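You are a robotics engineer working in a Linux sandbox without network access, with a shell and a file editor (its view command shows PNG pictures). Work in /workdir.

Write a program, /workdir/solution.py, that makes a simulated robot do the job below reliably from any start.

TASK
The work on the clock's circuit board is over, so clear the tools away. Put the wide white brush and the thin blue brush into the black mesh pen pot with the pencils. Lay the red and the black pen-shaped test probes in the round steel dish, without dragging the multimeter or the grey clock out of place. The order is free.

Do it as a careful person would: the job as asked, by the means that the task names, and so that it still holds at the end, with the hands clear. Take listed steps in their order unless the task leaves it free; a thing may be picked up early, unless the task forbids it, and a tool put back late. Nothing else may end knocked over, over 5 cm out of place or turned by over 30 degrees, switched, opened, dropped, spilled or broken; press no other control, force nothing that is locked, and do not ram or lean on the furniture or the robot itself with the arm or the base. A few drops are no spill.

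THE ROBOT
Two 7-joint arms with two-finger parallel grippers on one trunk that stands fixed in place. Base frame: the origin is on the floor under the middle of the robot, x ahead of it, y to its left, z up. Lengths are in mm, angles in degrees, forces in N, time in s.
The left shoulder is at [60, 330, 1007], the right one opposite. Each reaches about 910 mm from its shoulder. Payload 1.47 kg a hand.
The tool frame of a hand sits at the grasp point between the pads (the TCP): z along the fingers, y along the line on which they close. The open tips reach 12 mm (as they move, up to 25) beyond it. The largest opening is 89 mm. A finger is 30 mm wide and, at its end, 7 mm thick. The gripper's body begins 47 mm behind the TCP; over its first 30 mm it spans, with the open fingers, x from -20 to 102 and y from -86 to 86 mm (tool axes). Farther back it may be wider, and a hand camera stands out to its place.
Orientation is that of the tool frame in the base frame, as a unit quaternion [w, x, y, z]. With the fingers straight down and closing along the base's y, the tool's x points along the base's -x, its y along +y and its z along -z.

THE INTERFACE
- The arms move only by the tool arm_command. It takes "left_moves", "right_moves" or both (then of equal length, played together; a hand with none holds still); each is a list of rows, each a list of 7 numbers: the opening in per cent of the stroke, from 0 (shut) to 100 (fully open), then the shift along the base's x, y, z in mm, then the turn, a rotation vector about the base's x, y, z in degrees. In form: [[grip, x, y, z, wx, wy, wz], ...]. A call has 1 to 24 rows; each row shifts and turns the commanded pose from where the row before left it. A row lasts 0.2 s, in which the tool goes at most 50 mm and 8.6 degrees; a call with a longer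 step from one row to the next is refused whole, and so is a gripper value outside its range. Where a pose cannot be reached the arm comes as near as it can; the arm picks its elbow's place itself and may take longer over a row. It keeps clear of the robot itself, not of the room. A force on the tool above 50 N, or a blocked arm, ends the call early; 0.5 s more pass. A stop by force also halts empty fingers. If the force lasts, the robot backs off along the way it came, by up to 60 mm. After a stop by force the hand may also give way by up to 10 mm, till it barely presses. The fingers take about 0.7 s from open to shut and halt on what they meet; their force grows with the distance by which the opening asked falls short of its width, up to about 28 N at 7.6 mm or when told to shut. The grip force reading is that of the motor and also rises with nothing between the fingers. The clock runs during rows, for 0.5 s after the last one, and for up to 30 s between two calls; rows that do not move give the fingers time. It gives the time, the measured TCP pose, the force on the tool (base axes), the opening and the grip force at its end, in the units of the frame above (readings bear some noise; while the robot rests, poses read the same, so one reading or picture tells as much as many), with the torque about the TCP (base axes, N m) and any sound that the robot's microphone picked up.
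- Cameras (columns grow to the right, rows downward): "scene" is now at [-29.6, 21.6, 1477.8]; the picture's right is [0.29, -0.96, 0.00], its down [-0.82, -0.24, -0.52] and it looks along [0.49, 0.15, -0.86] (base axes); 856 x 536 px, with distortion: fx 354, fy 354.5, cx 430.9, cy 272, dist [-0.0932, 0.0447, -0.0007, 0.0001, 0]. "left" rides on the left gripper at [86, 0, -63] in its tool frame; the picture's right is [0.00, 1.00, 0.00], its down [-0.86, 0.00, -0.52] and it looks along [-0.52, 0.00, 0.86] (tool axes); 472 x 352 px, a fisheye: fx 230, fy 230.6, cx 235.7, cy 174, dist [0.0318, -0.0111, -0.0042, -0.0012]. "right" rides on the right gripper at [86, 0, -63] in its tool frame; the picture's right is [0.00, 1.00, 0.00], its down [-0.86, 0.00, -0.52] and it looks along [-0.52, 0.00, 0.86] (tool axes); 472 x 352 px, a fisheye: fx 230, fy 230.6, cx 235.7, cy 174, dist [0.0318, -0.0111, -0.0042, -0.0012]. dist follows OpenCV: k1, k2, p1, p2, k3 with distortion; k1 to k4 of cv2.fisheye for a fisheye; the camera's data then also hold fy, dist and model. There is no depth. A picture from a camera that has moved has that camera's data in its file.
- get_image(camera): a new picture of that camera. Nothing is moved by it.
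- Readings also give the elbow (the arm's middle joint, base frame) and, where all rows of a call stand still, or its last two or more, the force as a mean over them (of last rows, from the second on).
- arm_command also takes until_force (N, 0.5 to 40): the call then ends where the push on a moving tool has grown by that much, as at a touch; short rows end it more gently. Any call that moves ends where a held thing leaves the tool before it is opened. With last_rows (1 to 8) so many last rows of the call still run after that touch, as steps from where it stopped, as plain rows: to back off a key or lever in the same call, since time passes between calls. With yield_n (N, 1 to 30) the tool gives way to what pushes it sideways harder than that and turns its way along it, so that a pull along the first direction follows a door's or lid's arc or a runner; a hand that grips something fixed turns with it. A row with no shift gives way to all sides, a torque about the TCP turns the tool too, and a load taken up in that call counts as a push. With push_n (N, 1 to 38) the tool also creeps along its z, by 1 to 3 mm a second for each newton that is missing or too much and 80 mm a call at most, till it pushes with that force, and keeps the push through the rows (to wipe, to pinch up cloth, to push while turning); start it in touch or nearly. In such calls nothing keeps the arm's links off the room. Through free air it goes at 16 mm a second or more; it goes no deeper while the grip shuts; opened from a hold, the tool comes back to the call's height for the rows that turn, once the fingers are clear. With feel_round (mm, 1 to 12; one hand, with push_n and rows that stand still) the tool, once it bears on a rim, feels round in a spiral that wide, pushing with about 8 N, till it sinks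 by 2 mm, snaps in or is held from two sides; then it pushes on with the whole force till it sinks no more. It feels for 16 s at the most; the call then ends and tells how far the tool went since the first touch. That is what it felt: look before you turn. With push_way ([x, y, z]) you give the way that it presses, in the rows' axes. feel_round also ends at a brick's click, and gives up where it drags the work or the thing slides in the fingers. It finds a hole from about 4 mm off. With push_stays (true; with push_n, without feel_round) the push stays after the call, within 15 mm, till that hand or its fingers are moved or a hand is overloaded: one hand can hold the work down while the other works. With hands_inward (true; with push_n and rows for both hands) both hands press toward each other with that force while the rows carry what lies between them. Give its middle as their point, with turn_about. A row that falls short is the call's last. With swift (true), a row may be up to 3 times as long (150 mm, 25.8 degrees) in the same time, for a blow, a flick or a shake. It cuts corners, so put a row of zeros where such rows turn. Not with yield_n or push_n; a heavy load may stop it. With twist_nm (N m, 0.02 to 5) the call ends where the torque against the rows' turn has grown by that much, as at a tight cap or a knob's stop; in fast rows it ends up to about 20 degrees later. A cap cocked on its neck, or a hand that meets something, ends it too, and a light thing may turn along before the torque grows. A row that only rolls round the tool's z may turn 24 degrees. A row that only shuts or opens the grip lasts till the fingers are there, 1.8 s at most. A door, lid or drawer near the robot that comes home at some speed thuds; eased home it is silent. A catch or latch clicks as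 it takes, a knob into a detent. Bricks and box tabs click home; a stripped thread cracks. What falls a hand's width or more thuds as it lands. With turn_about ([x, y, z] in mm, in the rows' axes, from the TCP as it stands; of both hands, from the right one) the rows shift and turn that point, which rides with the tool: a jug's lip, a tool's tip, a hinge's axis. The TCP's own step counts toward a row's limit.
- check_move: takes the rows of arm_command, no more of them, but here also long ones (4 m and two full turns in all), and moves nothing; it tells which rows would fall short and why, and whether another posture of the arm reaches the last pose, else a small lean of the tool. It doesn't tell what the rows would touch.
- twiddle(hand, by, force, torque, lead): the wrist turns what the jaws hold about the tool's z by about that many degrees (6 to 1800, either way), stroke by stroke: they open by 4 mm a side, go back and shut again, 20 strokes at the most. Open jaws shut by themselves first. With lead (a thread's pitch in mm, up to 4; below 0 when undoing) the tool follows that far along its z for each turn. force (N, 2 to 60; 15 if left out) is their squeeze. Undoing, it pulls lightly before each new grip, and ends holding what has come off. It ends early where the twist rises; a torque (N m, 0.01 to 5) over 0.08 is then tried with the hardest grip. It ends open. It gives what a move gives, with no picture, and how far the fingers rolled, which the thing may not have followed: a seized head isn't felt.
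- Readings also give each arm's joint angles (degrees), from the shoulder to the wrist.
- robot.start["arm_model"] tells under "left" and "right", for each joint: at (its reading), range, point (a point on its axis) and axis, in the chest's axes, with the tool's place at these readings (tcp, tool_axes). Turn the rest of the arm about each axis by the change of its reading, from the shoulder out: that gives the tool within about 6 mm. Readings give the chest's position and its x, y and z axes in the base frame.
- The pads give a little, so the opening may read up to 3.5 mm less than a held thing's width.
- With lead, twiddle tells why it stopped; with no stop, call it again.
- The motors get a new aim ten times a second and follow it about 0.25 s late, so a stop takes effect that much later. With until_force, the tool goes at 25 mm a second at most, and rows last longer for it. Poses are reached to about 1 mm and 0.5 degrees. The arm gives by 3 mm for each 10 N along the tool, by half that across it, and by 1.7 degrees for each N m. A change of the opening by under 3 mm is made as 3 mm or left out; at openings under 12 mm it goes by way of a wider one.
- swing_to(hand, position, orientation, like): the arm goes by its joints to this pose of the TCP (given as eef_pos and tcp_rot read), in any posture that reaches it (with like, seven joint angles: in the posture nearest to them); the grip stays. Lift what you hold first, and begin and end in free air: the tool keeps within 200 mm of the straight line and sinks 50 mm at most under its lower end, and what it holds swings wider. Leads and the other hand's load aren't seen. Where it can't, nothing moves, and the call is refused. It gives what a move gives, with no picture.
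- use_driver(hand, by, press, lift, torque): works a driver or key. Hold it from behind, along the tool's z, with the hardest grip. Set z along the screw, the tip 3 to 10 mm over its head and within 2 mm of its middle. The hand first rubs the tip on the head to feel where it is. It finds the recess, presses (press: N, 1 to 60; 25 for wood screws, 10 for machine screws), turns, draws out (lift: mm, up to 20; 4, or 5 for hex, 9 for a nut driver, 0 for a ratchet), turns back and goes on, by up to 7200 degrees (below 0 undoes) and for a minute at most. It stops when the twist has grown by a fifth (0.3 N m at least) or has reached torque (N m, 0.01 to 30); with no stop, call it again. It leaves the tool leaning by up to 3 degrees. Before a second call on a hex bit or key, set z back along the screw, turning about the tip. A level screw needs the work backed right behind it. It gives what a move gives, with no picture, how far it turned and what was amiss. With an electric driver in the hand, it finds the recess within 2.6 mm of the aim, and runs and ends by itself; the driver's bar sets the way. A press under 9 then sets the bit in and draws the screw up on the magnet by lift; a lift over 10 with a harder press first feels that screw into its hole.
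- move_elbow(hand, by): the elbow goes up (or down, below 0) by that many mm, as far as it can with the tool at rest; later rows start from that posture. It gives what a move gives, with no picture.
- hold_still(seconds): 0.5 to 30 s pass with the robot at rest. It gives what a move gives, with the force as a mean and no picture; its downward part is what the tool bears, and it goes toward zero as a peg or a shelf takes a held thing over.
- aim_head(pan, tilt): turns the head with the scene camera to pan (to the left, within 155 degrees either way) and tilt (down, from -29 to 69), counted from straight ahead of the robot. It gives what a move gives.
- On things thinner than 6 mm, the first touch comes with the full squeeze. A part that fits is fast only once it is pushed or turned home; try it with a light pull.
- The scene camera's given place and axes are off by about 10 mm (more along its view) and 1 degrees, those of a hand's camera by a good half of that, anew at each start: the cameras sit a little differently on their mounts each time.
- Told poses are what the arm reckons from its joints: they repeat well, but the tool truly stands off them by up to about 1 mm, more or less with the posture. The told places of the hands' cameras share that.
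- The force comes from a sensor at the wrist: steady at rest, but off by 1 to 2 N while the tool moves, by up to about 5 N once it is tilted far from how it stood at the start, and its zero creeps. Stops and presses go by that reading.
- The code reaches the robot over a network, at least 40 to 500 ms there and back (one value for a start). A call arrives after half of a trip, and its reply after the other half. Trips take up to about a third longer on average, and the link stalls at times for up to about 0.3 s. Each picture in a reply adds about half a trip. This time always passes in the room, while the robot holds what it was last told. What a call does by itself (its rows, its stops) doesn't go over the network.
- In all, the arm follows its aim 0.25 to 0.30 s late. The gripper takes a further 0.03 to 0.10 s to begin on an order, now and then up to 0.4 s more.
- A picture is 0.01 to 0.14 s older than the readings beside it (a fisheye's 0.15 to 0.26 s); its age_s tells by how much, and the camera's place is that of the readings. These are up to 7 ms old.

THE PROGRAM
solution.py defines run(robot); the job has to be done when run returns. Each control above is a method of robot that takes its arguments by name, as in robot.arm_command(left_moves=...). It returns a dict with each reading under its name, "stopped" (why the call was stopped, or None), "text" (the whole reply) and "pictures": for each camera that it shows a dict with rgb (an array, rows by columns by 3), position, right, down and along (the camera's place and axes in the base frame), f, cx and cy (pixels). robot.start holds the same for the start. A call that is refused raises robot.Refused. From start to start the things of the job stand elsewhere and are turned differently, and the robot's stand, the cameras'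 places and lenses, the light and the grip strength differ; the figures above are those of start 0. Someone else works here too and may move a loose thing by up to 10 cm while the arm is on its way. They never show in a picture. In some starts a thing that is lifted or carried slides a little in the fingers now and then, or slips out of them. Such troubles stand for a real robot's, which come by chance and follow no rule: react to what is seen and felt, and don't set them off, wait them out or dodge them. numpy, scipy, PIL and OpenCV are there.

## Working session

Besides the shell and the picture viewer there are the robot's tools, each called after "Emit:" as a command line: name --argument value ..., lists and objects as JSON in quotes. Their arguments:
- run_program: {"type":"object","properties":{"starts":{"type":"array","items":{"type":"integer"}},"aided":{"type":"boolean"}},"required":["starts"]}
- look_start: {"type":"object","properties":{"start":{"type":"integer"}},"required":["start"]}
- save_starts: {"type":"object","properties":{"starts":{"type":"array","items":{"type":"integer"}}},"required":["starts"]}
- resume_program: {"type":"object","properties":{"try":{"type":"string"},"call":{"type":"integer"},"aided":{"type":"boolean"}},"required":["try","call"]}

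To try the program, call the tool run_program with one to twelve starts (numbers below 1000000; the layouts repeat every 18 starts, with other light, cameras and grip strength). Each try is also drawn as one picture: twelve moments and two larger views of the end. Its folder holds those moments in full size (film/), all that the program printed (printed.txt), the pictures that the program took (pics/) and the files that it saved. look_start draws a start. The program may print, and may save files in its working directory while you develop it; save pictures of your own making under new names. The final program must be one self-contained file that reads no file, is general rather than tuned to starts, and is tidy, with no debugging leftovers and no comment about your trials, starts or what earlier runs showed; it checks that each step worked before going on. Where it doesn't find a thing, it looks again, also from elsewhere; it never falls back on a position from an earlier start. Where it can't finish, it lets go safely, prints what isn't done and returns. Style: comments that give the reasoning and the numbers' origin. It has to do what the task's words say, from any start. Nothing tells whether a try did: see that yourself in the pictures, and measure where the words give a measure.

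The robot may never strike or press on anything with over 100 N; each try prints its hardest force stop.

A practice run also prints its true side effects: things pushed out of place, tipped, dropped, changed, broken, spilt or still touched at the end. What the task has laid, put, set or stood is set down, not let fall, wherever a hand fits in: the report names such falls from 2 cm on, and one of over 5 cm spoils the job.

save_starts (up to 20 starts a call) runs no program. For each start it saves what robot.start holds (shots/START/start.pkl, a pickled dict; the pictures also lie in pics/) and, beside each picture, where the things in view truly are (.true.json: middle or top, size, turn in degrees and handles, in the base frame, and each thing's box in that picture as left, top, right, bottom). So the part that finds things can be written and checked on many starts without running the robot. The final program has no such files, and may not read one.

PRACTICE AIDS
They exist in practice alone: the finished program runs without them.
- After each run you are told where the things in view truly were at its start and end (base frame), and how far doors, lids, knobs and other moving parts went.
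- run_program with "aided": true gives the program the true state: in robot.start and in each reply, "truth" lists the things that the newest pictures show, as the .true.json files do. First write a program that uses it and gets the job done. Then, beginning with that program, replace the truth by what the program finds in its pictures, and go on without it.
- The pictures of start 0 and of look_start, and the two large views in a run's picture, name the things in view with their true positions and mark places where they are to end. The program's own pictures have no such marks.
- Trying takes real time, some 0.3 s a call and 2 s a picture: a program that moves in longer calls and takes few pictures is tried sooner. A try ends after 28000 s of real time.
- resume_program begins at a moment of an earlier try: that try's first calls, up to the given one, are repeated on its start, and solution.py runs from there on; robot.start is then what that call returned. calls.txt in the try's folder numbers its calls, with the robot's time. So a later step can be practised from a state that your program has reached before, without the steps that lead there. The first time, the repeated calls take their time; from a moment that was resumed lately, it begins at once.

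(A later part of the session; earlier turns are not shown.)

```bash
cd /workdir && wc -l src/*.py && cat src/a_head.py src/b_view.py
```

```text
  149 src/a_head.py
  181 src/b_view.py
  192 src/c_find.py
  162 src/d_arm.py
   90 src/e_desk.py
  236 src/f_plan.py
  407 src/g_job.py
 1417 total
"""Clear the tools away: both brushes into the pen pot, both test probes into the steel dish.

The hand cameras survey the desk and calibrate themselves on the pattern of its mat. Each tool is
then found, gripped, checked in the hand, set down by touch and looked at again; whatever is not
where it belongs afterwards is taken up anew. Lengths are in mm, angles in degrees, forces in N.
"""
from dataclasses import dataclass
from functools import lru_cache
from itertools import combinations, product

import cv2
import numpy as np
from scipy.ndimage import distance_transform_edt, map_coordinates
from scipy.optimize import least_squares
from scipy.spatial.transform import Rotation

UP = np.array([0.0, 0.0, 1.0])
CAMERA_AT = np.array([86.0, 0.0, -63.0])    # in the tool frame, from the robot's description

# The two containers, measured in the pictures; heights count from the mat.
POT_RADIUS, POT_HEIGHT, POT_FLOOR = 40.0, 96.0, 4.0
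DISH_RADIUS, DISH_HEIGHT, DISH_FLOOR_RADIUS, DISH_FLOOR = 75.5, 41.0, 56.0, 14.0
CLUTTER_HEIGHT = 44.0                       # clock, mouse, meter and keyboard are all lower


@dataclass(frozen=True)
class Shape:
    """A long thin thing. Places along it count from its middle toward its tip or bristles."""
    name: str
    half_length: float
    half_width: float
    half_height: float
    parts: tuple        # (from, to, half width, colour), the main part first
    gaps: tuple         # (from, to, colour): that colour must have ended here
    least: float        # the score from which it counts as seen


# Sizes as measured in the pictures.
RED_PROBE = Shape("red probe", 56, 6.5, 5.5,
                  ((-55, 25, 5, "red"), (25, 39, 3.5, "red"), (-68, -58, 1.8, "red"), (43, 55, 1, "glint")),
                  ((43, 58, "red"),), 0.35)
BLACK_PROBE = Shape("black probe", 56, 6.5, 5.5,
                    ((-55, 25, 4.5, "black"), (25, 55, 2, "black"), (42, 55, 1, "glint")),
                    ((58, 72, "black"), (-70, -62, "black"), (-58, -42, "glint")), 0.25)
BLUE_BRUSH = Shape("blue brush", 84, 3.5, 3, ((-83, 45, 2.6, "blue"), (73, 83, 2.5, "yellow")),
                   ((-100, -86, "blue"), (48, 62, "blue")), 0.25)
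WHITE_BRUSH = Shape("white brush", 89, 13.5, 4,
                    ((-63, -15, 9, "white"), (-15, 20, 7, "white"), (20, 32, 12, "white"),
                     (-85, -66, 7, "yellow"), (57, 88, 13, "yellow")),
                    ((-101, -90, "yellow"), (-63, -52, "yellow"), (91, 101, "yellow")), 0.3)
PENCILS = (Shape("yellow pencil", 76, 4, 4, ((-70, 70, 3.5, "yellow"),), (), 0.2),
           Shape("green pencil", 76, 4, 4, ((-70, 60, 3.5, "green"),), (), 0.2))


@dataclass
class Stick:
    """Where such a thing is: its middle and the unit vector toward its tip."""
    shape: Shape
    centre: np.ndarray
    axis: np.ndarray
    score: float = 0.0

    def at(self, along):
        return self.centre + np.multiply.outer(along, self.axis)

    def line(self, step=4.0):
        half = self.shape.half_length
        return self.at(np.linspace(-half, half, int(2 * half / step) + 1))

    def distance(self, points):
        half = self.shape.half_length
        return norm(points - self.at(np.clip((points - self.centre) @ self.axis, -half, half)))

    def apart(self, other):
        """How far the ends of the two lie from each other, at the worse end."""
        return norm(self.line()[[0, -1]] - other.line()[[0, -1]]).max()


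def norm(v):
    return np.linalg.norm(v, axis=-1)


def unit(v):
    return v / (norm(v)[..., None] + 1e-9)


def heading(degrees):
    a = np.radians(degrees)
    return np.stack([np.cos(a), np.sin(a), np.zeros_like(a)], -1)


def turn(axis, degrees):
    return Rotation.from_rotvec(np.multiply.outer(degrees, axis), degrees=True).as_matrix()


def frame(z, x):
    """The orientation with this z axis whose x axis is nearest to the given one."""
    z = unit(z)
    y = unit(np.cross(z, x))
    return np.stack([np.cross(y, z), y, z], -1)


def grid(xs, ys, z):
    return np.stack(np.broadcast_arrays(xs[:, None], ys[None, :], z), -1).astype(float)


def ramp(value, low, high):
    return np.clip((value - low) / (high - low), 0, 1)


def blur(image, sigma):
    return cv2.GaussianBlur(image, (0, 0), sigma)


def mean_seen(values, axis, unseen=0.0):
    """The mean over what is in view (not NaN), or the given value where nothing is."""
    count = np.isfinite(values).sum(axis)
    return np.where(count > 0, np.nansum(values, axis) / np.maximum(count, 1), unseen)


def tip_reach(gap):
    """How far the finger tips stand out beyond the TCP; measured by touching the desk."""
    return float(np.interp(gap, [0, 12, 25, 40, 60, 89], [24.3, 24.8, 25, 24, 21, 12]))


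def hand_boxes(gap):
    """The hand as boxes (low corner, high corner) in the tool frame, from side views of it."""
    half, tip = gap / 2, tip_reach(gap)
    finger = [(half, half + 8, tip - 10, tip), (half, half + 13, tip - 43, tip - 10),
              (half, half + 26, tip - 52, tip - 43), (half, half + 39, tip - 61, tip - 52),
              (0, min(half + 52, 88), -58, tip - 61)]
    boxes = [((-15, min(s * a, s * b), low), (15, max(s * a, s * b), high))
             for a, b, low, high in finger for s in (1, -1)]
    boxes += [((-22, -55, -78), (38, 55, -47)), ((-42, -55, -250), (42, 55, -78)),
              ((38, -18, -104), (110, 18, -50))]
    return np.array(boxes, float)


@lru_cache(maxsize=None)
def hand_points(gap):
    """Points all over the hand's surface, closer together on the fingers."""
    points = []
    for low, high in hand_boxes(gap):
        counts = np.ceil((high - low) / (5 if high[2] > -40 else 12)).astype(int) + 1
        box = np.array(list(product(*map(np.linspace, low, high, counts))))
        points.append(box[((box == low) | (box == high)).any(1)])
    return np.vstack(points)


# ---------------------------------------------------------------------------------- pictures

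class View:
    """One picture of a hand camera, with a map per colour of how well each pixel fits it."""

    def __init__(self, picture, tcp, tool, gap):
        self.picture, self.tcp, self.tool, self.gap = picture, tcp, tool, gap
        self.rgb = picture["rgb"].astype(np.float32)
        self.maps = {}
        self.remount(np.zeros(6))

    def remount(self, mount):
        """Correct the told place of the camera by a shift and a turn in its own axes."""
        told = np.array([self.picture[k] for k in ("right", "down", "along")])
        self.position = self.picture["position"] + mount[:3] @ told
        self.axes = Rotation.from_rotvec(mount[3:6], degrees=True).as_matrix() @ told

    def project(self, points):
        p = self.picture
        x = ((points - self.position) @ self.axes.T).astype(np.float32)
        r = np.hypot(x[..., 0], x[..., 1]) + 1e-6
        angle = np.minimum(np.arctan2(r, x[..., 2]), 1.6)
        scale = angle * np.polyval(np.float32([*p["dist"][3::-1], 1]), angle * angle) / r
        return x[..., :2] * scale[..., None] * np.float32([p["f"], p["fy"]]) + np.float32([p["cx"], p["cy"]])

    def on_plane(self, pixels, z):
        p = self.picture
        lens = np.array([[p["f"], 0, p["cx"]], [0, p["fy"], p["cy"]], [0, 0, 1]])
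        xy = cv2.fisheye.undistortPoints(pixels.reshape(-1, 1, 2).astype(float), lens, np.array(p["dist"], float))
        rays = np.c_[xy[:, 0], np.ones(len(xy))] @ self.axes
        return self.position + rays * ((z - self.position[2]) / rays[:, 2:])

    def usable(self):
        """1 where the picture shows the room, NaN on the own hand and on the lens's dim rim."""
        rows, columns = self.rgb.shape[:2]
        hidden = np.zeros((rows, columns), np.uint8)
        steps = np.array(list(product(np.linspace(0, 1, 4), repeat=3)))
        for low, high in hand_boxes(self.gap)[:-2]:
            pixels = self.project(self.tcp + (low + steps * (high - low)) @ self.tool.T)
            cv2.fillConvexPoly(hidden, cv2.convexHull(pixels.astype(np.int32)), 1)
        hidden = cv2.dilate(hidden, np.ones((9, 9), np.uint8))
        v, u = np.ogrid[:rows, :columns]
        rim = np.hypot(u - self.picture["cx"], v - self.picture["cy"]) > 1.03 * self.picture["f"]
        return np.where((hidden > 0) | rim, np.nan, 1).astype(np.float32)

    def read(self, image, points):
        """The image's values where the points appear, NaN outside of it."""
        pixels = self.project(points).reshape(-1, 2)
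        padded = np.resize(pixels, (len(pixels) // 1024 + 1, 1024, 2))
        values = cv2.remap(image, padded, None, cv2.INTER_LINEAR, borderValue=(np.nan,) * 4)
        return values.reshape(-1, *image.shape[2:])[:len(pixels)].reshape(points.shape[:-1] + image.shape[2:])

    def sample(self, colour, points):
        return self.read(self.maps[colour], points)

    def tones(self, gains):
        """Brightness, brightness without the mat's thin white lines, and excess of blue."""
        rgb = blur(self.rgb * gains, 0.9)
        light = rgb.mean(2)
        ground = blur(cv2.morphologyEx(light, cv2.MORPH_OPEN, np.ones((7, 7))), 1.0)
        return light, ground, rgb[..., 2] - rgb[..., :2].mean(2)

    def classify(self, palette):
        """Colours are judged against the mat's, which takes out the light and the colour cast."""
        r, g, b = np.log(blur(self.rgb * palette.gains, 0.6) + 4).transpose(2, 0, 1)
        light, ground, blue = self.tones(palette.gains)
        usable = self.usable()
        # Black plastic is as dark as the mat, but has only half of its blue tinge: 0 on the mat
        # and on its lines, about 1 on the plastic, 2 on anything plain grey or white.
        dull = (palette.tinge(light, ground) - blue) / (0.11 * ground + 1)
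        spots = self.read(np.dstack([ground, dull]) * usable[..., None], palette.spots)
        matlike = np.abs(spots[:, 1]) < 0.5
        level = np.median(spots[matlike, 0]) if matlike.sum() > 300 else palette.level
        maps = {"red": ramp(r - g, 0.3, 0.7) * ramp(r - b, 0.2, 0.5),
                "blue": ramp(b - r, 0.42, 0.75) * ramp(g - r, 0.0, 0.12),
                "yellow": ramp(g - b, 0.12, 0.35) * ramp(r - g, -0.05, 0.03) * ramp(r - g, 0.75, 0.55),
                "green": ramp(g - r, 0.12, 0.35) * ramp(g - b, -0.05, 0.05),
                "white": ramp(light / level, 1.8, 2.8) * ramp(np.abs(r - b - 0.02), 0.25, 0.12),
                "glint": ramp(light / (ground + 1), 1.1, 1.8),
                "dull": np.clip(dull, -0.5, 1.5),
                "not mat": np.clip(dull, -0.5, 1.2),
                "light": np.log(blur(self.rgb.mean(2), 0.6) + 10)}
        coloured = np.maximum.reduce([maps[c] for c in ("red", "yellow", "green")])
        maps["black"] = maps["not mat"] * (1 - coloured) * ramp(ground / level, 2.8, 2.0)
        maps["mat"] = blur(ramp(np.abs(dull), 0.7, 0.3) * ramp(ground / level, 1.9, 1.5), 1.0)
        self.maps = {name: (image * usable).astype(np.float32) for name, image in maps.items()}

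    def mark_dish(self, dish):
        """On steel the black probe is told by being darker than what is round it, not by its tinge."""
        rim = self.project(dish + (DISH_RADIUS + 2) * heading(np.arange(0, 360, 10.0)) + UP * DISH_HEIGHT)
        inside = cv2.fillPoly(np.zeros(self.rgb.shape[:2], np.uint8), [rim.astype(np.int32)], 1) > 0
        light = np.log(blur(self.rgb.max(2), 0.8) + 10)
        size = 2 * int(11 * self.picture["f"] / norm(dish - self.position)) + 3
        around = cv2.morphologyEx(light, cv2.MORPH_CLOSE, cv2.getStructuringElement(cv2.MORPH_ELLIPSE, (size, size)))
        dark = ramp(around - light, 0.1, 0.5) + 0 * self.maps["mat"]
        self.maps["black"][inside] = self.maps["not mat"][inside] = dark[inside]


class Palette:
    """How the mat looks to one camera, learnt from the desk's middle, most of which it covers."""

    def __init__(self, views, spots):
        self.spots = spots
        seen = np.vstack([v.read(blur(v.rgb, 1.5) * v.usable()[..., None], spots) for v in views])
        seen = seen[np.isfinite(seen[:, 1])]
        dark = seen[seen[:, 1] < np.percentile(seen[:, 1], 60)]
        chroma = np.log((dark[:, ::2] + 1) / (dark[:, 1:2] + 1))
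        # Among the dark things the mat is the bluer cluster.
        blueness = chroma[:, 1] - chroma[:, 0]
        middle = np.median(chroma[blueness > np.percentile(blueness, 55)], 0)
        for _ in range(5):
            middle = chroma[norm(chroma - middle) < 0.05].mean(0)
        # With the mat's log(R/G) at -0.08 and its log(B/G) at 0.19, white things come out white.
        self.gains = np.exp([-0.08 - middle[0], 0, 0.19 - middle[1]]).astype(np.float32)
        tones = np.vstack([v.read(np.dstack(v.tones(self.gains)) * v.usable()[..., None], spots) for v in views])
        light, ground, blue = tones[np.isfinite(tones[:, 0])].T
        self.level = np.median(ground[np.abs(blue / (ground + 1) - 0.25) < 0.05])
        self.weights = np.array([0.24, 0.1, 0.0])
        for width in (0.07, 0.05, 0.05):
            mat = (np.abs(blue - self.tinge(light, ground)) < width * (ground + 5)) & (ground < 1.5 * self.level)
            terms = np.c_[ground, light - ground, np.ones_like(light)]
            self.weights = np.linalg.lstsq(terms[mat], blue[mat], rcond=None)[0]

    def tinge(self, light, ground):
        """The excess of blue that the mat would have at this brightness."""
        a, b, c = self.weights.astype(np.float32)
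        return a * ground + b * (light - ground) + c


def match_patches(views, plane, reach):
    """Pixel pairs that show the same bit of pattern, found on views laid flat onto the plane."""
    half, flat, pairs = 20, [], []
    for view in views:
        grey = view.read(np.log(view.rgb.mean(2) + 20) * view.usable(), plane)
        steep = norm(plane - view.position) < 1.6 * (view.position[2] - plane[0, 0, 2])
        good = (np.isfinite(grey) & steep).astype(np.uint8)
        grey = np.nan_to_num(grey, nan=np.nanmean(grey))
        good = cv2.erode(good, np.ones((2 * half + 1,) * 2, np.uint8), borderValue=0)
        good[:half + reach] = good[-half - reach - 1:] = good[:, :half + reach] = good[:, -half - reach - 1:] = 0
        flat.append((blur(grey, 0.8) - blur(grey, 4), good))
    for i, j in combinations(range(len(views)), 2):
        corners = cv2.goodFeaturesToTrack(flat[i][0], 80, 0.01, 18, mask=flat[i][1] & flat[j][1], blockSize=15)
        found = []
        for u, v in [] if corners is None else corners[:, 0].astype(int):
            wide = half + reach
            fit = cv2.matchTemplate(flat[j][0][v - wide:v + wide + 1, u - wide:u + wide + 1],
                                    flat[i][0][v - half:v + half + 1, u - half:u + half + 1], cv2.TM_CCOEFF_NORMED)
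            _, best, _, (du, dv) = cv2.minMaxLoc(fit)
            if best > 0.7 and 0 < min(du, dv) and max(du, dv) < 2 * reach:
                peak = [d - reach + (a - c) / (2 * (a - 2 * b + c) - 1e-9)
                        for d, (a, b, c) in ((dv, fit[dv - 1:dv + 2, du]), (du, fit[dv, du - 1:du + 2]))]
                found.append((plane[v, u], plane[v, u] + [*peak, 0]))
        if found:
            here, there = np.array(found).transpose(1, 0, 2)
            pairs.append((views[i], views[i].project(here), views[j], views[j].project(there)))
    return pairs


def calibrate(views, xs, ys, floor):
    """The camera's mount and the mat's height at which all views agree on the mat's pattern.

    Returns both, and the median disagreement that is left (infinite with too few matches).
    """
    def errors(x):
        for view in views:
            view.remount(x)
        apart = [(a.on_plane(pa, x[6]) - b.on_plane(pb, x[6]))[:, :2].ravel() for a, pa, b, pb in pairs]
        # The mount is off by some 5 mm and half a degree, as the description has it.
        return np.concatenate(apart + [x[:3] / 5, x[3:6] / 0.5])

    x = np.r_[np.zeros(6), floor]
    for reach, noise in ((26, 1.5), (6, 0.6)):
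        for view in views:
            view.remount(x)
        pairs = match_patches(views, grid(xs, ys, x[6]), reach)
        if sum(len(pair[1]) for pair in pairs) < 25:
            return np.zeros(6), floor, np.inf
        x = least_squares(errors, x, loss="cauchy", f_scale=noise).x
    return x[:6], x[6], np.median(norm(errors(x)[:-6].reshape(-1, 2)))
```

```bash
cd /workdir && cat src/c_find.py src/d_arm.py
```

```text
# ---------------------------------------------------------------------------------- finding things

NOT_BESIDE = {"black": "not mat"}     # black only tells where plain mat lies on both sides


def seen_by(views, colour, points):
    """One row of samples per view."""
    return np.array([view.sample(colour, points) for view in views])


def stick_scores(shape, views, centres, axes):
    """For each pose, how much more the parts show their colours than their flanks do.

    Returns the scores and, per pose, in how many views the whole stick is seen (a fraction).
    """
    total = weight = 0.0
    sideways = [unit(np.cross(axes, centres - view.position)) for view in views]
    for start, end, half, colour in shape.parts:
        along = np.linspace(start, end, int((end - start) / 4) + 2)
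        line = centres[:, None] + along[:, None] * axes[:, None]
        # Colour bleeds by a pixel or two, hence the flanks lie well outside.
        offsets = np.array([0, -0.9 * half, 0.9 * half, -half - 3.5, half + 3.5])
        points = [line[:, :, None] + offsets[:, None] * side[:, None, None] for side in sideways]
        values = np.array([np.concatenate([view.sample(colour, p[:, :, :3]),
                                           view.sample(NOT_BESIDE.get(colour, colour), p[:, :, 3:])], -1)
                           for view, p in zip(views, points)])
        seen = np.isfinite(values).all(-1)
        sums = np.where(seen[..., None], values, 0).sum(2)
        # The weaker edge and the stronger flank count: so the score peaks on the centre line, and
        # the border of a broad thing scores nothing.
        ridge = (0.6 * sums[..., 0] + 0.4 * sums[..., 1:3].min(-1)
                 - 0.75 * sums[..., 3:].max(-1) - 0.25 * sums[..., 3:].min(-1))
        total = total + ridge.sum(0) * (end - start) / len(along)
        weight = weight + seen.sum((0, 2)) * (end - start) / len(along)
    length = sum(end - start for start, end, _, _ in shape.parts)
    cover = weight / length
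    for start, end, colour in shape.gaps:
        line = centres[:, None] + np.linspace(start, end, 5)[:, None] * axes[:, None]
        total = total - 0.6 * (end - start) * np.nansum(seen_by(views, colour, line), (0, 2)) / 5
    # What is mostly hidden must not win on the strength of a few pixels.
    return total / (length * np.maximum(cover, 0.5 * len(views))), cover


def refine(guess, views, directions, spread, floor=-np.inf, slide=True):
    """Move both ends of a stick along the given directions till it fits best (cross-entropy search)."""
    shape, random = guess.shape, np.random.default_rng(0)
    directions = np.array(directions, float)
    ends = guess.line()[[0, -1]]

    def poses(x):
        moved = ends + x[:, 1:].reshape(len(x), 2, -1) @ directions
        moved[..., 2] = np.maximum(moved[..., 2], floor + shape.half_height)
        axes = unit(moved[:, 1] - moved[:, 0])
        return moved.mean(1) + x[:, :1] * axes, axes

    mean = np.zeros(1 + 2 * len(directions))
    scatter = spread ** 2 * np.diag([4.0 if slide else 1e-6] + [1.0] * (len(mean) - 1))
    for _ in range(5 + 2 * len(mean)):
        x = mean + random.standard_normal((70, len(mean))) @ np.linalg.cholesky(scatter).T
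        steps = x[np.argsort(stick_scores(shape, views, *poses(x))[0])[-12:]] - mean
        mean, scatter = mean + steps.mean(0), 0.6 * steps.T @ steps / len(steps) + 0.3 * scatter
    centre, axis = poses(mean[None])
    return Stick(shape, centre[0], axis[0], stick_scores(shape, views, centre, axis)[0][0])


def best_of(shape, views, centres, axes, count):
    """The best of many poses, leaving out those that nearly repeat a better one."""
    scores = np.concatenate([stick_scores(shape, views, centres[i:i + 500], axes[i:i + 500])[0]
                             for i in range(0, len(centres), 500)])
    sticks = []
    for i in np.argsort(-scores)[:60 * count]:
        stick = Stick(shape, centres[i], axes[i], scores[i])
        if len(sticks) < count and all(stick.apart(other) > 15 for other in sticks):
            sticks.append(stick)
    return sticks


def find_lying(shape, views, floor, xs, ys):
    """Search a grid of 2 mm for a stick that lies on the mat or on the clutter."""
    start, end, half, colour = shape.parts[0]
    u = grid(*[np.arange(-(end - start) / 2 - 8, (end - start) / 2 + 9, 2.0)] * 2, 0)
    u -= u.mean((0, 1))
    centres, axes = [], []
    for height in (shape.half_height, 16, 28, 40):
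        plane = grid(xs, ys, floor + height)
        flat, beside = [(np.nansum(v, 0) / np.maximum(np.isfinite(v).sum(0), 0.5 * len(views))).astype(np.float32)
                        for v in (seen_by(views, c, plane) for c in (colour, NOT_BESIDE.get(colour, colour)))]
        best, angles = np.full(flat.shape, -1.0), np.zeros(flat.shape)
        for angle in range(0, 180, 6):
            along, across = np.abs(u @ heading(angle)) < (end - start) / 2, u @ heading(angle + 90)
            bands = [along * np.exp(-((across - offset) / width) ** 2)
                     for offset, width in ((0, 0.7 * half + 1), (half + 5.5, 2), (-half - 5.5, 2))]
            middle, left, right = [cv2.filter2D(image, -1, band / band.sum())
                                   for image, band in zip((flat, beside, beside), bands)]
            ridge = middle - np.maximum(left, right)
            angles[ridge > best] = angle
            best = np.maximum(best, ridge)
        peaks = np.argwhere(best == cv2.dilate(best, np.ones((7, 7))))
        for i, j in sorted(peaks, key=lambda peak: -best[tuple(peak)])[:8]:
            for sign, shift, slope in product((1, -1), (-24, -12, 0, 12, 24), (-0.2, 0, 0.2) if height > 10 else (0,)):
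                axes.append(unit(sign * heading(angles[i, j]) + slope * UP))
                centres.append(plane[i, j] + (shift - (start + end) / 2) * axes[-1])
    best = max((settle(guess, views, floor) for guess in best_of(shape, views, np.array(centres), np.array(axes), 3)),
               key=lambda stick: stick.score)
    # The line is the easy part; where the stick ends on it, and which way it points, is tried anew.
    line = best.at(np.arange(-40.0, 41, 4))
    again = [settle(best_of(shape, views, line, np.tile(sign * best.axis, (len(line), 1)), 1)[0], views, floor)
             for sign in (1, -1)]
    return max(again + [best], key=lambda stick: stick.score)


def settle(guess, views, floor):
    """Refine a guess both as lying flat on the mat, which is far likelier, and as raised off it."""
    shape, across = guess.shape, unit(np.cross(UP, guess.axis))
    flat = Stick(shape, np.r_[guess.centre[:2], floor + shape.half_height], np.cross(across, UP))
    flat, raised = refine(flat, views, [across], 3), refine(guess, views, [across, UP], 4, floor)
    return raised if 0.88 * raised.score > flat.score else flat


def find_standing(shape, views, pot):
    """Search the poses in which a stick stands on the pot's floor and leans on or in its rim."""
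    spots = np.vstack([heading(np.arange(0, 360, step)) * r for r, step in ((34, 12), (24, 20), (12, 45))])
    feet = np.repeat(pot + spots + UP * (POT_FLOOR + 2), len(spots), 0)
    axes = unit(np.tile(pot + spots + UP * POT_HEIGHT, (len(spots), 1)) - feet)
    found = [refine(guess, views, np.eye(3)[:2], 3, slide=len(shape.parts) > 1)
             for guess in best_of(shape, views, feet + shape.half_length * axes, axes, 3)]
    return max(found, key=lambda stick: stick.score)


def best_place(score, spots, step):
    """The best of the spots, climbed from the four best apart to a third of a millimetre."""
    values, results = score(spots), []
    for _ in range(4):
        place, fine = spots[np.argmax(values)], step
        values[norm(spots - place) < 4 * step] = -np.inf
        while fine > 0.4:
            fine /= 2
            near = place + grid(*[np.arange(-2, 3) * fine] * 2, 0).reshape(-1, 3)
            scores = score(near)
            place = near[np.argmax(scores)]
        results.append((scores.max(), place))
    return max(results, key=lambda result: result[0])


def rings(views, colour, spots, radii, height):
    """Samples on circles round each spot, by view, spot, bearing and radius."""
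    offsets = heading(np.arange(0, 360, 12.0))[:, None] * np.array(radii, float)[:, None] + UP * height
    return seen_by(views, colour, spots[:, None, None] + offsets)


def share(values):
    """The mean over views and bearings, lessened where under half of them are in view."""
    return np.nansum(values, (0, 2)) / np.maximum(np.isfinite(values).sum((0, 2)), 0.5 * values[:, 0].size)


def find_pot(views, floor, xs, ys):
    """The mesh is all but transparent; the solid floor disc and the wire of the rim are not."""
    def score(spots):
        disc = rings(views, "dull", spots, (20, POT_RADIUS - 5, POT_RADIUS + 4), POT_FLOOR)
        rim = rings(views, "dull", spots, (POT_RADIUS - 5, POT_RADIUS - 0.5, POT_RADIUS + 4), POT_HEIGHT)
        return 0.5 * (share(disc[..., :2].mean(-1) - disc[..., 2]) + share(rim[..., 1] - rim[..., ::2].mean(-1)))
    return best_place(score, grid(xs, ys, floor).reshape(-1, 3), xs[1] - xs[0])


def find_dish(views, floor, xs, ys):
    """Steel mirrors the room, so it may be bright or dark; but it is never as blue as the mat."""
    def score(spots):
        rim = rings(views, "dull", spots, (DISH_RADIUS - 12, DISH_RADIUS - 3, DISH_RADIUS + 3), DISH_HEIGHT)
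        edge = rings(views, "light", spots, (DISH_RADIUS - 1.5, DISH_RADIUS + 1.5), DISH_HEIGHT)
        return (0.5 * share(rim[..., :2].mean(-1) - rim[..., 2])
                + 0.5 * share(np.minimum(np.abs(edge[..., 0] - edge[..., 1]), 0.6)))
    return best_place(score, grid(xs, ys, floor).reshape(-1, 3), xs[1] - xs[0])


def clutter_heights(views, floor, xs, ys, without=None):
    """How high things may stand on each cell: a point through which a view sees the mat is empty.

    Cells that fewer than two views show are NaN. One stick may be left out of the clutter.
    """
    images = [view.maps["mat"].copy() for view in views]
    for view, image in zip(views, images if without else []):
        ends = view.project(without.line()[[0, -1]]).round().astype(int).tolist()
        width = (2 * without.shape.half_width + 3) * view.picture["f"] / norm(without.centre - view.position)
        cv2.line(image, *ends, 1.0, int(width) + 4)
    heights = np.zeros((len(xs), len(ys)))
    for height in np.arange(4.0, CLUTTER_HEIGHT + 1, 4.0):
        plane = grid(xs, ys, floor + height - 2)
        heights[np.max([np.nan_to_num(view.read(image, plane)) for view, image in zip(views, images)], 0) < 0.6] = height
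    heights[np.isfinite(seen_by(views, "mat", grid(xs, ys, floor + 20))).sum(0) < 2] = np.nan
    return heights


# ---------------------------------------------------------------------------------- the arms

class Setback(Exception):
    """A step did not work as planned; the job goes on with a fresh look."""


class Chain:
    """The kinematics of one arm, for many postures at a time."""

    def __init__(self, start, side):
        model, chest = start["arm_model"][side], np.array(start["chest position"])
        self.at, self.limits = np.array(model["at"]), np.array(model["range"])
        self.points, self.tcp = np.array(model["point"]) + chest, np.array(model["tcp"]) + chest
        self.axes = unit(np.array(model["axis"], float))
        self.tool = Rotation.from_matrix(np.array(model["tool_axes"]).T).as_matrix()

    def forward(self, joints):
        """The TCP, the tool's orientation, and a point on each joint's axis with that axis."""
        rotation, shift = np.tile(np.eye(3), (len(joints), 1, 1)), np.zeros((len(joints), 3))
        points, axes = [], []
        for point, axis, angle in zip(self.points, self.axes, (joints - self.at).T):
            points.append(rotation @ point + shift)
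            axes.append(rotation @ axis)
            rotation = rotation @ turn(axis, angle)
            shift = points[-1] - rotation @ point
        return rotation @ self.tcp + shift, rotation @ self.tool, np.stack(points, 1), np.stack(axes, 1)

    def inverse(self, positions, tools, joints=None, roll=0.0):
        """Postures for these poses, and which of them are sound.

        They start from the given joints, or else elbow up with the forearm rolled as given. The
        third joint stays as it starts, which keeps the elbow high above the desk.
        """
        if joints is None:
            wrist = positions - 247 * tools[:, :, 2] - self.points[0]
            joints = np.tile([0.0, 10, 0, 100, roll, 70, 0], (len(positions), 1))
            joints[:, 0] = np.degrees(np.arctan2(wrist[:, 1], wrist[:, 0])) * np.sign(self.axes[0, 2])
            twist = self.forward(joints)[1].transpose(0, 2, 1) @ tools
            joints[:, 6] = np.degrees(np.arctan2(twist[:, 1, 0] - twist[:, 0, 1], twist[:, 0, 0] + twist[:, 1, 1]))
            joints[:, 6] *= np.sign(self.axes[6] @ self.tool[:, 2])
        joints, free = np.array(np.broadcast_to(joints, (len(positions), 7)), float), [0, 1, 3, 4, 5, 6]
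        for _ in range(18):
            position, tool, points, axes = self.forward(joints)
            error = np.c_[(positions - position) / 300, Rotation.from_matrix(tools @ tool.transpose(0, 2, 1)).as_rotvec()]
            slope = np.concatenate([np.cross(axes, position[:, None] - points) / 300, axes], 2)[:, free]
            step = np.degrees(np.linalg.solve(slope @ slope.transpose(0, 2, 1) + 1e-3 * np.eye(6),
                                              slope @ error[..., None])[..., 0])
            joints[:, free] += step * np.minimum(1, 25 / (np.abs(step).max(1, keepdims=True) + 1e-9))
        joints = (joints + 180) % 360 - 180
        # The elbow is straight at 23 degrees and the wrist at 0; both are singular there.
        sound = (np.abs(error).max(1) < 3e-3) & (self.margin(joints) > 6) & (joints[:, 3] > 36) & (joints[:, 5] > 15)
        return joints, sound

    def margin(self, joints):
        return np.minimum(joints - self.limits[:, 0], self.limits[:, 1] - joints).min(-1)

    def links(self, joints):
        """Points along the arm from the elbow to the hand; the links are within 55 mm of them."""
        position, tool, points, _ = self.forward(joints)
        corners = np.stack([points[:, 3], points[:, 5], points[:, 6], position - 110 * tool[:, :, 2]], 1)
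        share_of = np.linspace(0, 1, 7)[:, None, None, None]
        return np.concatenate(corners[:, :-1] + share_of * (corners[:, 1:] - corners[:, :-1]), 1)


class Arm:
    """One arm with its gripper and its camera."""

    def __init__(self, robot, side):
        self.robot, self.side, self.chain = robot, side, Chain(robot.start, side)
        self.grip = 100.0
        self.held = None            # the stick in the fingers, in the tool frame
        self.mount, self.palette = np.zeros(6), None
        self.note(robot.start)

    def note(self, reply):
        w, x, y, z = reply[f"{self.side}_tcp_rot"]
        self.position = np.array(reply[f"{self.side}_eef_pos"], float)
        self.tool = Rotation.from_quat([x, y, z, w]).as_matrix()
        self.joints = np.array(reply[f"{self.side}_joint angles"], float)
        self.gap = reply[f"{self.side}_finger_gap"]
        self.stopped = reply.get("stopped")

    def rows(self, poses, step, angle):
        rows, position, tool = [], self.position, self.tool
        for next_position, next_tool in poses:
            shift = next_position - position
            rotation = Rotation.from_matrix(next_tool @ tool.T).as_rotvec(degrees=True)
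            count = int(max(1, np.ceil(norm(shift) / step), np.ceil(norm(rotation) / angle)))
            rows += [[self.grip, *(shift / count).tolist(), *(rotation / count).tolist()]] * count
            position, tool = next_position, next_tool
        return rows

    def command(self, rows, **options):
        for i in range(0, len(rows), 24):
            self.note(self.robot.arm_command(**{f"{self.side}_moves": rows[i:i + 24]}, **options))
            if self.held and (self.gap < 2.5 or "left the tool" in (self.stopped or "")):
                name, self.held = self.held.shape.name, None
                raise Setback(f"the {name} slipped out of the fingers")
            if self.stopped:
                break

    def follow(self, poses, step=25, angle=5):
        """Go through these poses in free air."""
        self.command(self.rows(poses, step, angle))
        position, tool = poses[-1]
        if norm(self.position - position) > 8 or Rotation.from_matrix(self.tool @ tool.T).magnitude() > 0.07:
            raise Setback(f"the {self.side} arm fell short of its pose")

    def shift(self, offset, step=25):
        self.follow([(self.position + offset, self.tool)], step)

    def feel(self, position, force, step):
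        """Go straight toward the position till the tool touches something; tells whether it did."""
        self.command(self.rows([(position, self.tool)], step, 5), until_force=force)
        return bool(self.stopped)

    def can_follow(self, poses):
        """Ask the robot, which picks the elbow's place itself, whether it gets through the poses."""
        stride = int(np.ceil(len(poses) / 20))
        rows = self.rows(poses[::-stride][::-1], np.inf, np.inf)
        return not self.robot.check_move(**{f"{self.side}_moves": rows}).get(f"{self.side} hand would fall short")

    def swing(self, joints):
        """Go to a posture by the joints; tells whether the robot took the order."""
        position, tool = [value[0] for value in self.chain.forward(joints[None])[:2]]
        x, y, z, w = Rotation.from_matrix(tool).as_quat().tolist()
        try:
            self.note(self.robot.swing_to(hand=self.side, position=position.tolist(),
                                          orientation=[w, x, y, z], like=joints.tolist()))
        except self.robot.Refused:
            return False
        if norm(self.position - position) > 10:
            raise Setback(f"the {self.side} arm was stopped on its way")
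        return True

    def jaws(self, gap):
        self.grip = float(np.clip(gap / 0.889, 0, 100))     # the stroke is 88.9 mm
        if gap > 0:
            self.held = None
        self.command([[self.grip, 0, 0, 0, 0, 0, 0]] * 2)

    def look(self):
        # A picture is up to a quarter of a second older than its pose, so the arm has to be at rest.
        self.note(self.robot.hold_still(seconds=0.5))
        view = View(self.robot.get_image(camera=self.side)["pictures"][self.side], self.position, self.tool, self.gap)
        view.remount(self.mount)
        if self.palette:
            view.classify(self.palette)
        return view

    def held_stick(self):
        """What the fingers hold, in the base frame."""
        return Stick(self.held.shape, self.position + self.tool @ self.held.centre, self.tool @ self.held.axis)

    def hold(self, stick):
        self.held = in_tool(stick, self.position, self.tool)


def in_tool(stick, position, tool):
    return Stick(stick.shape, (stick.centre - position) @ tool, stick.axis @ tool)
```

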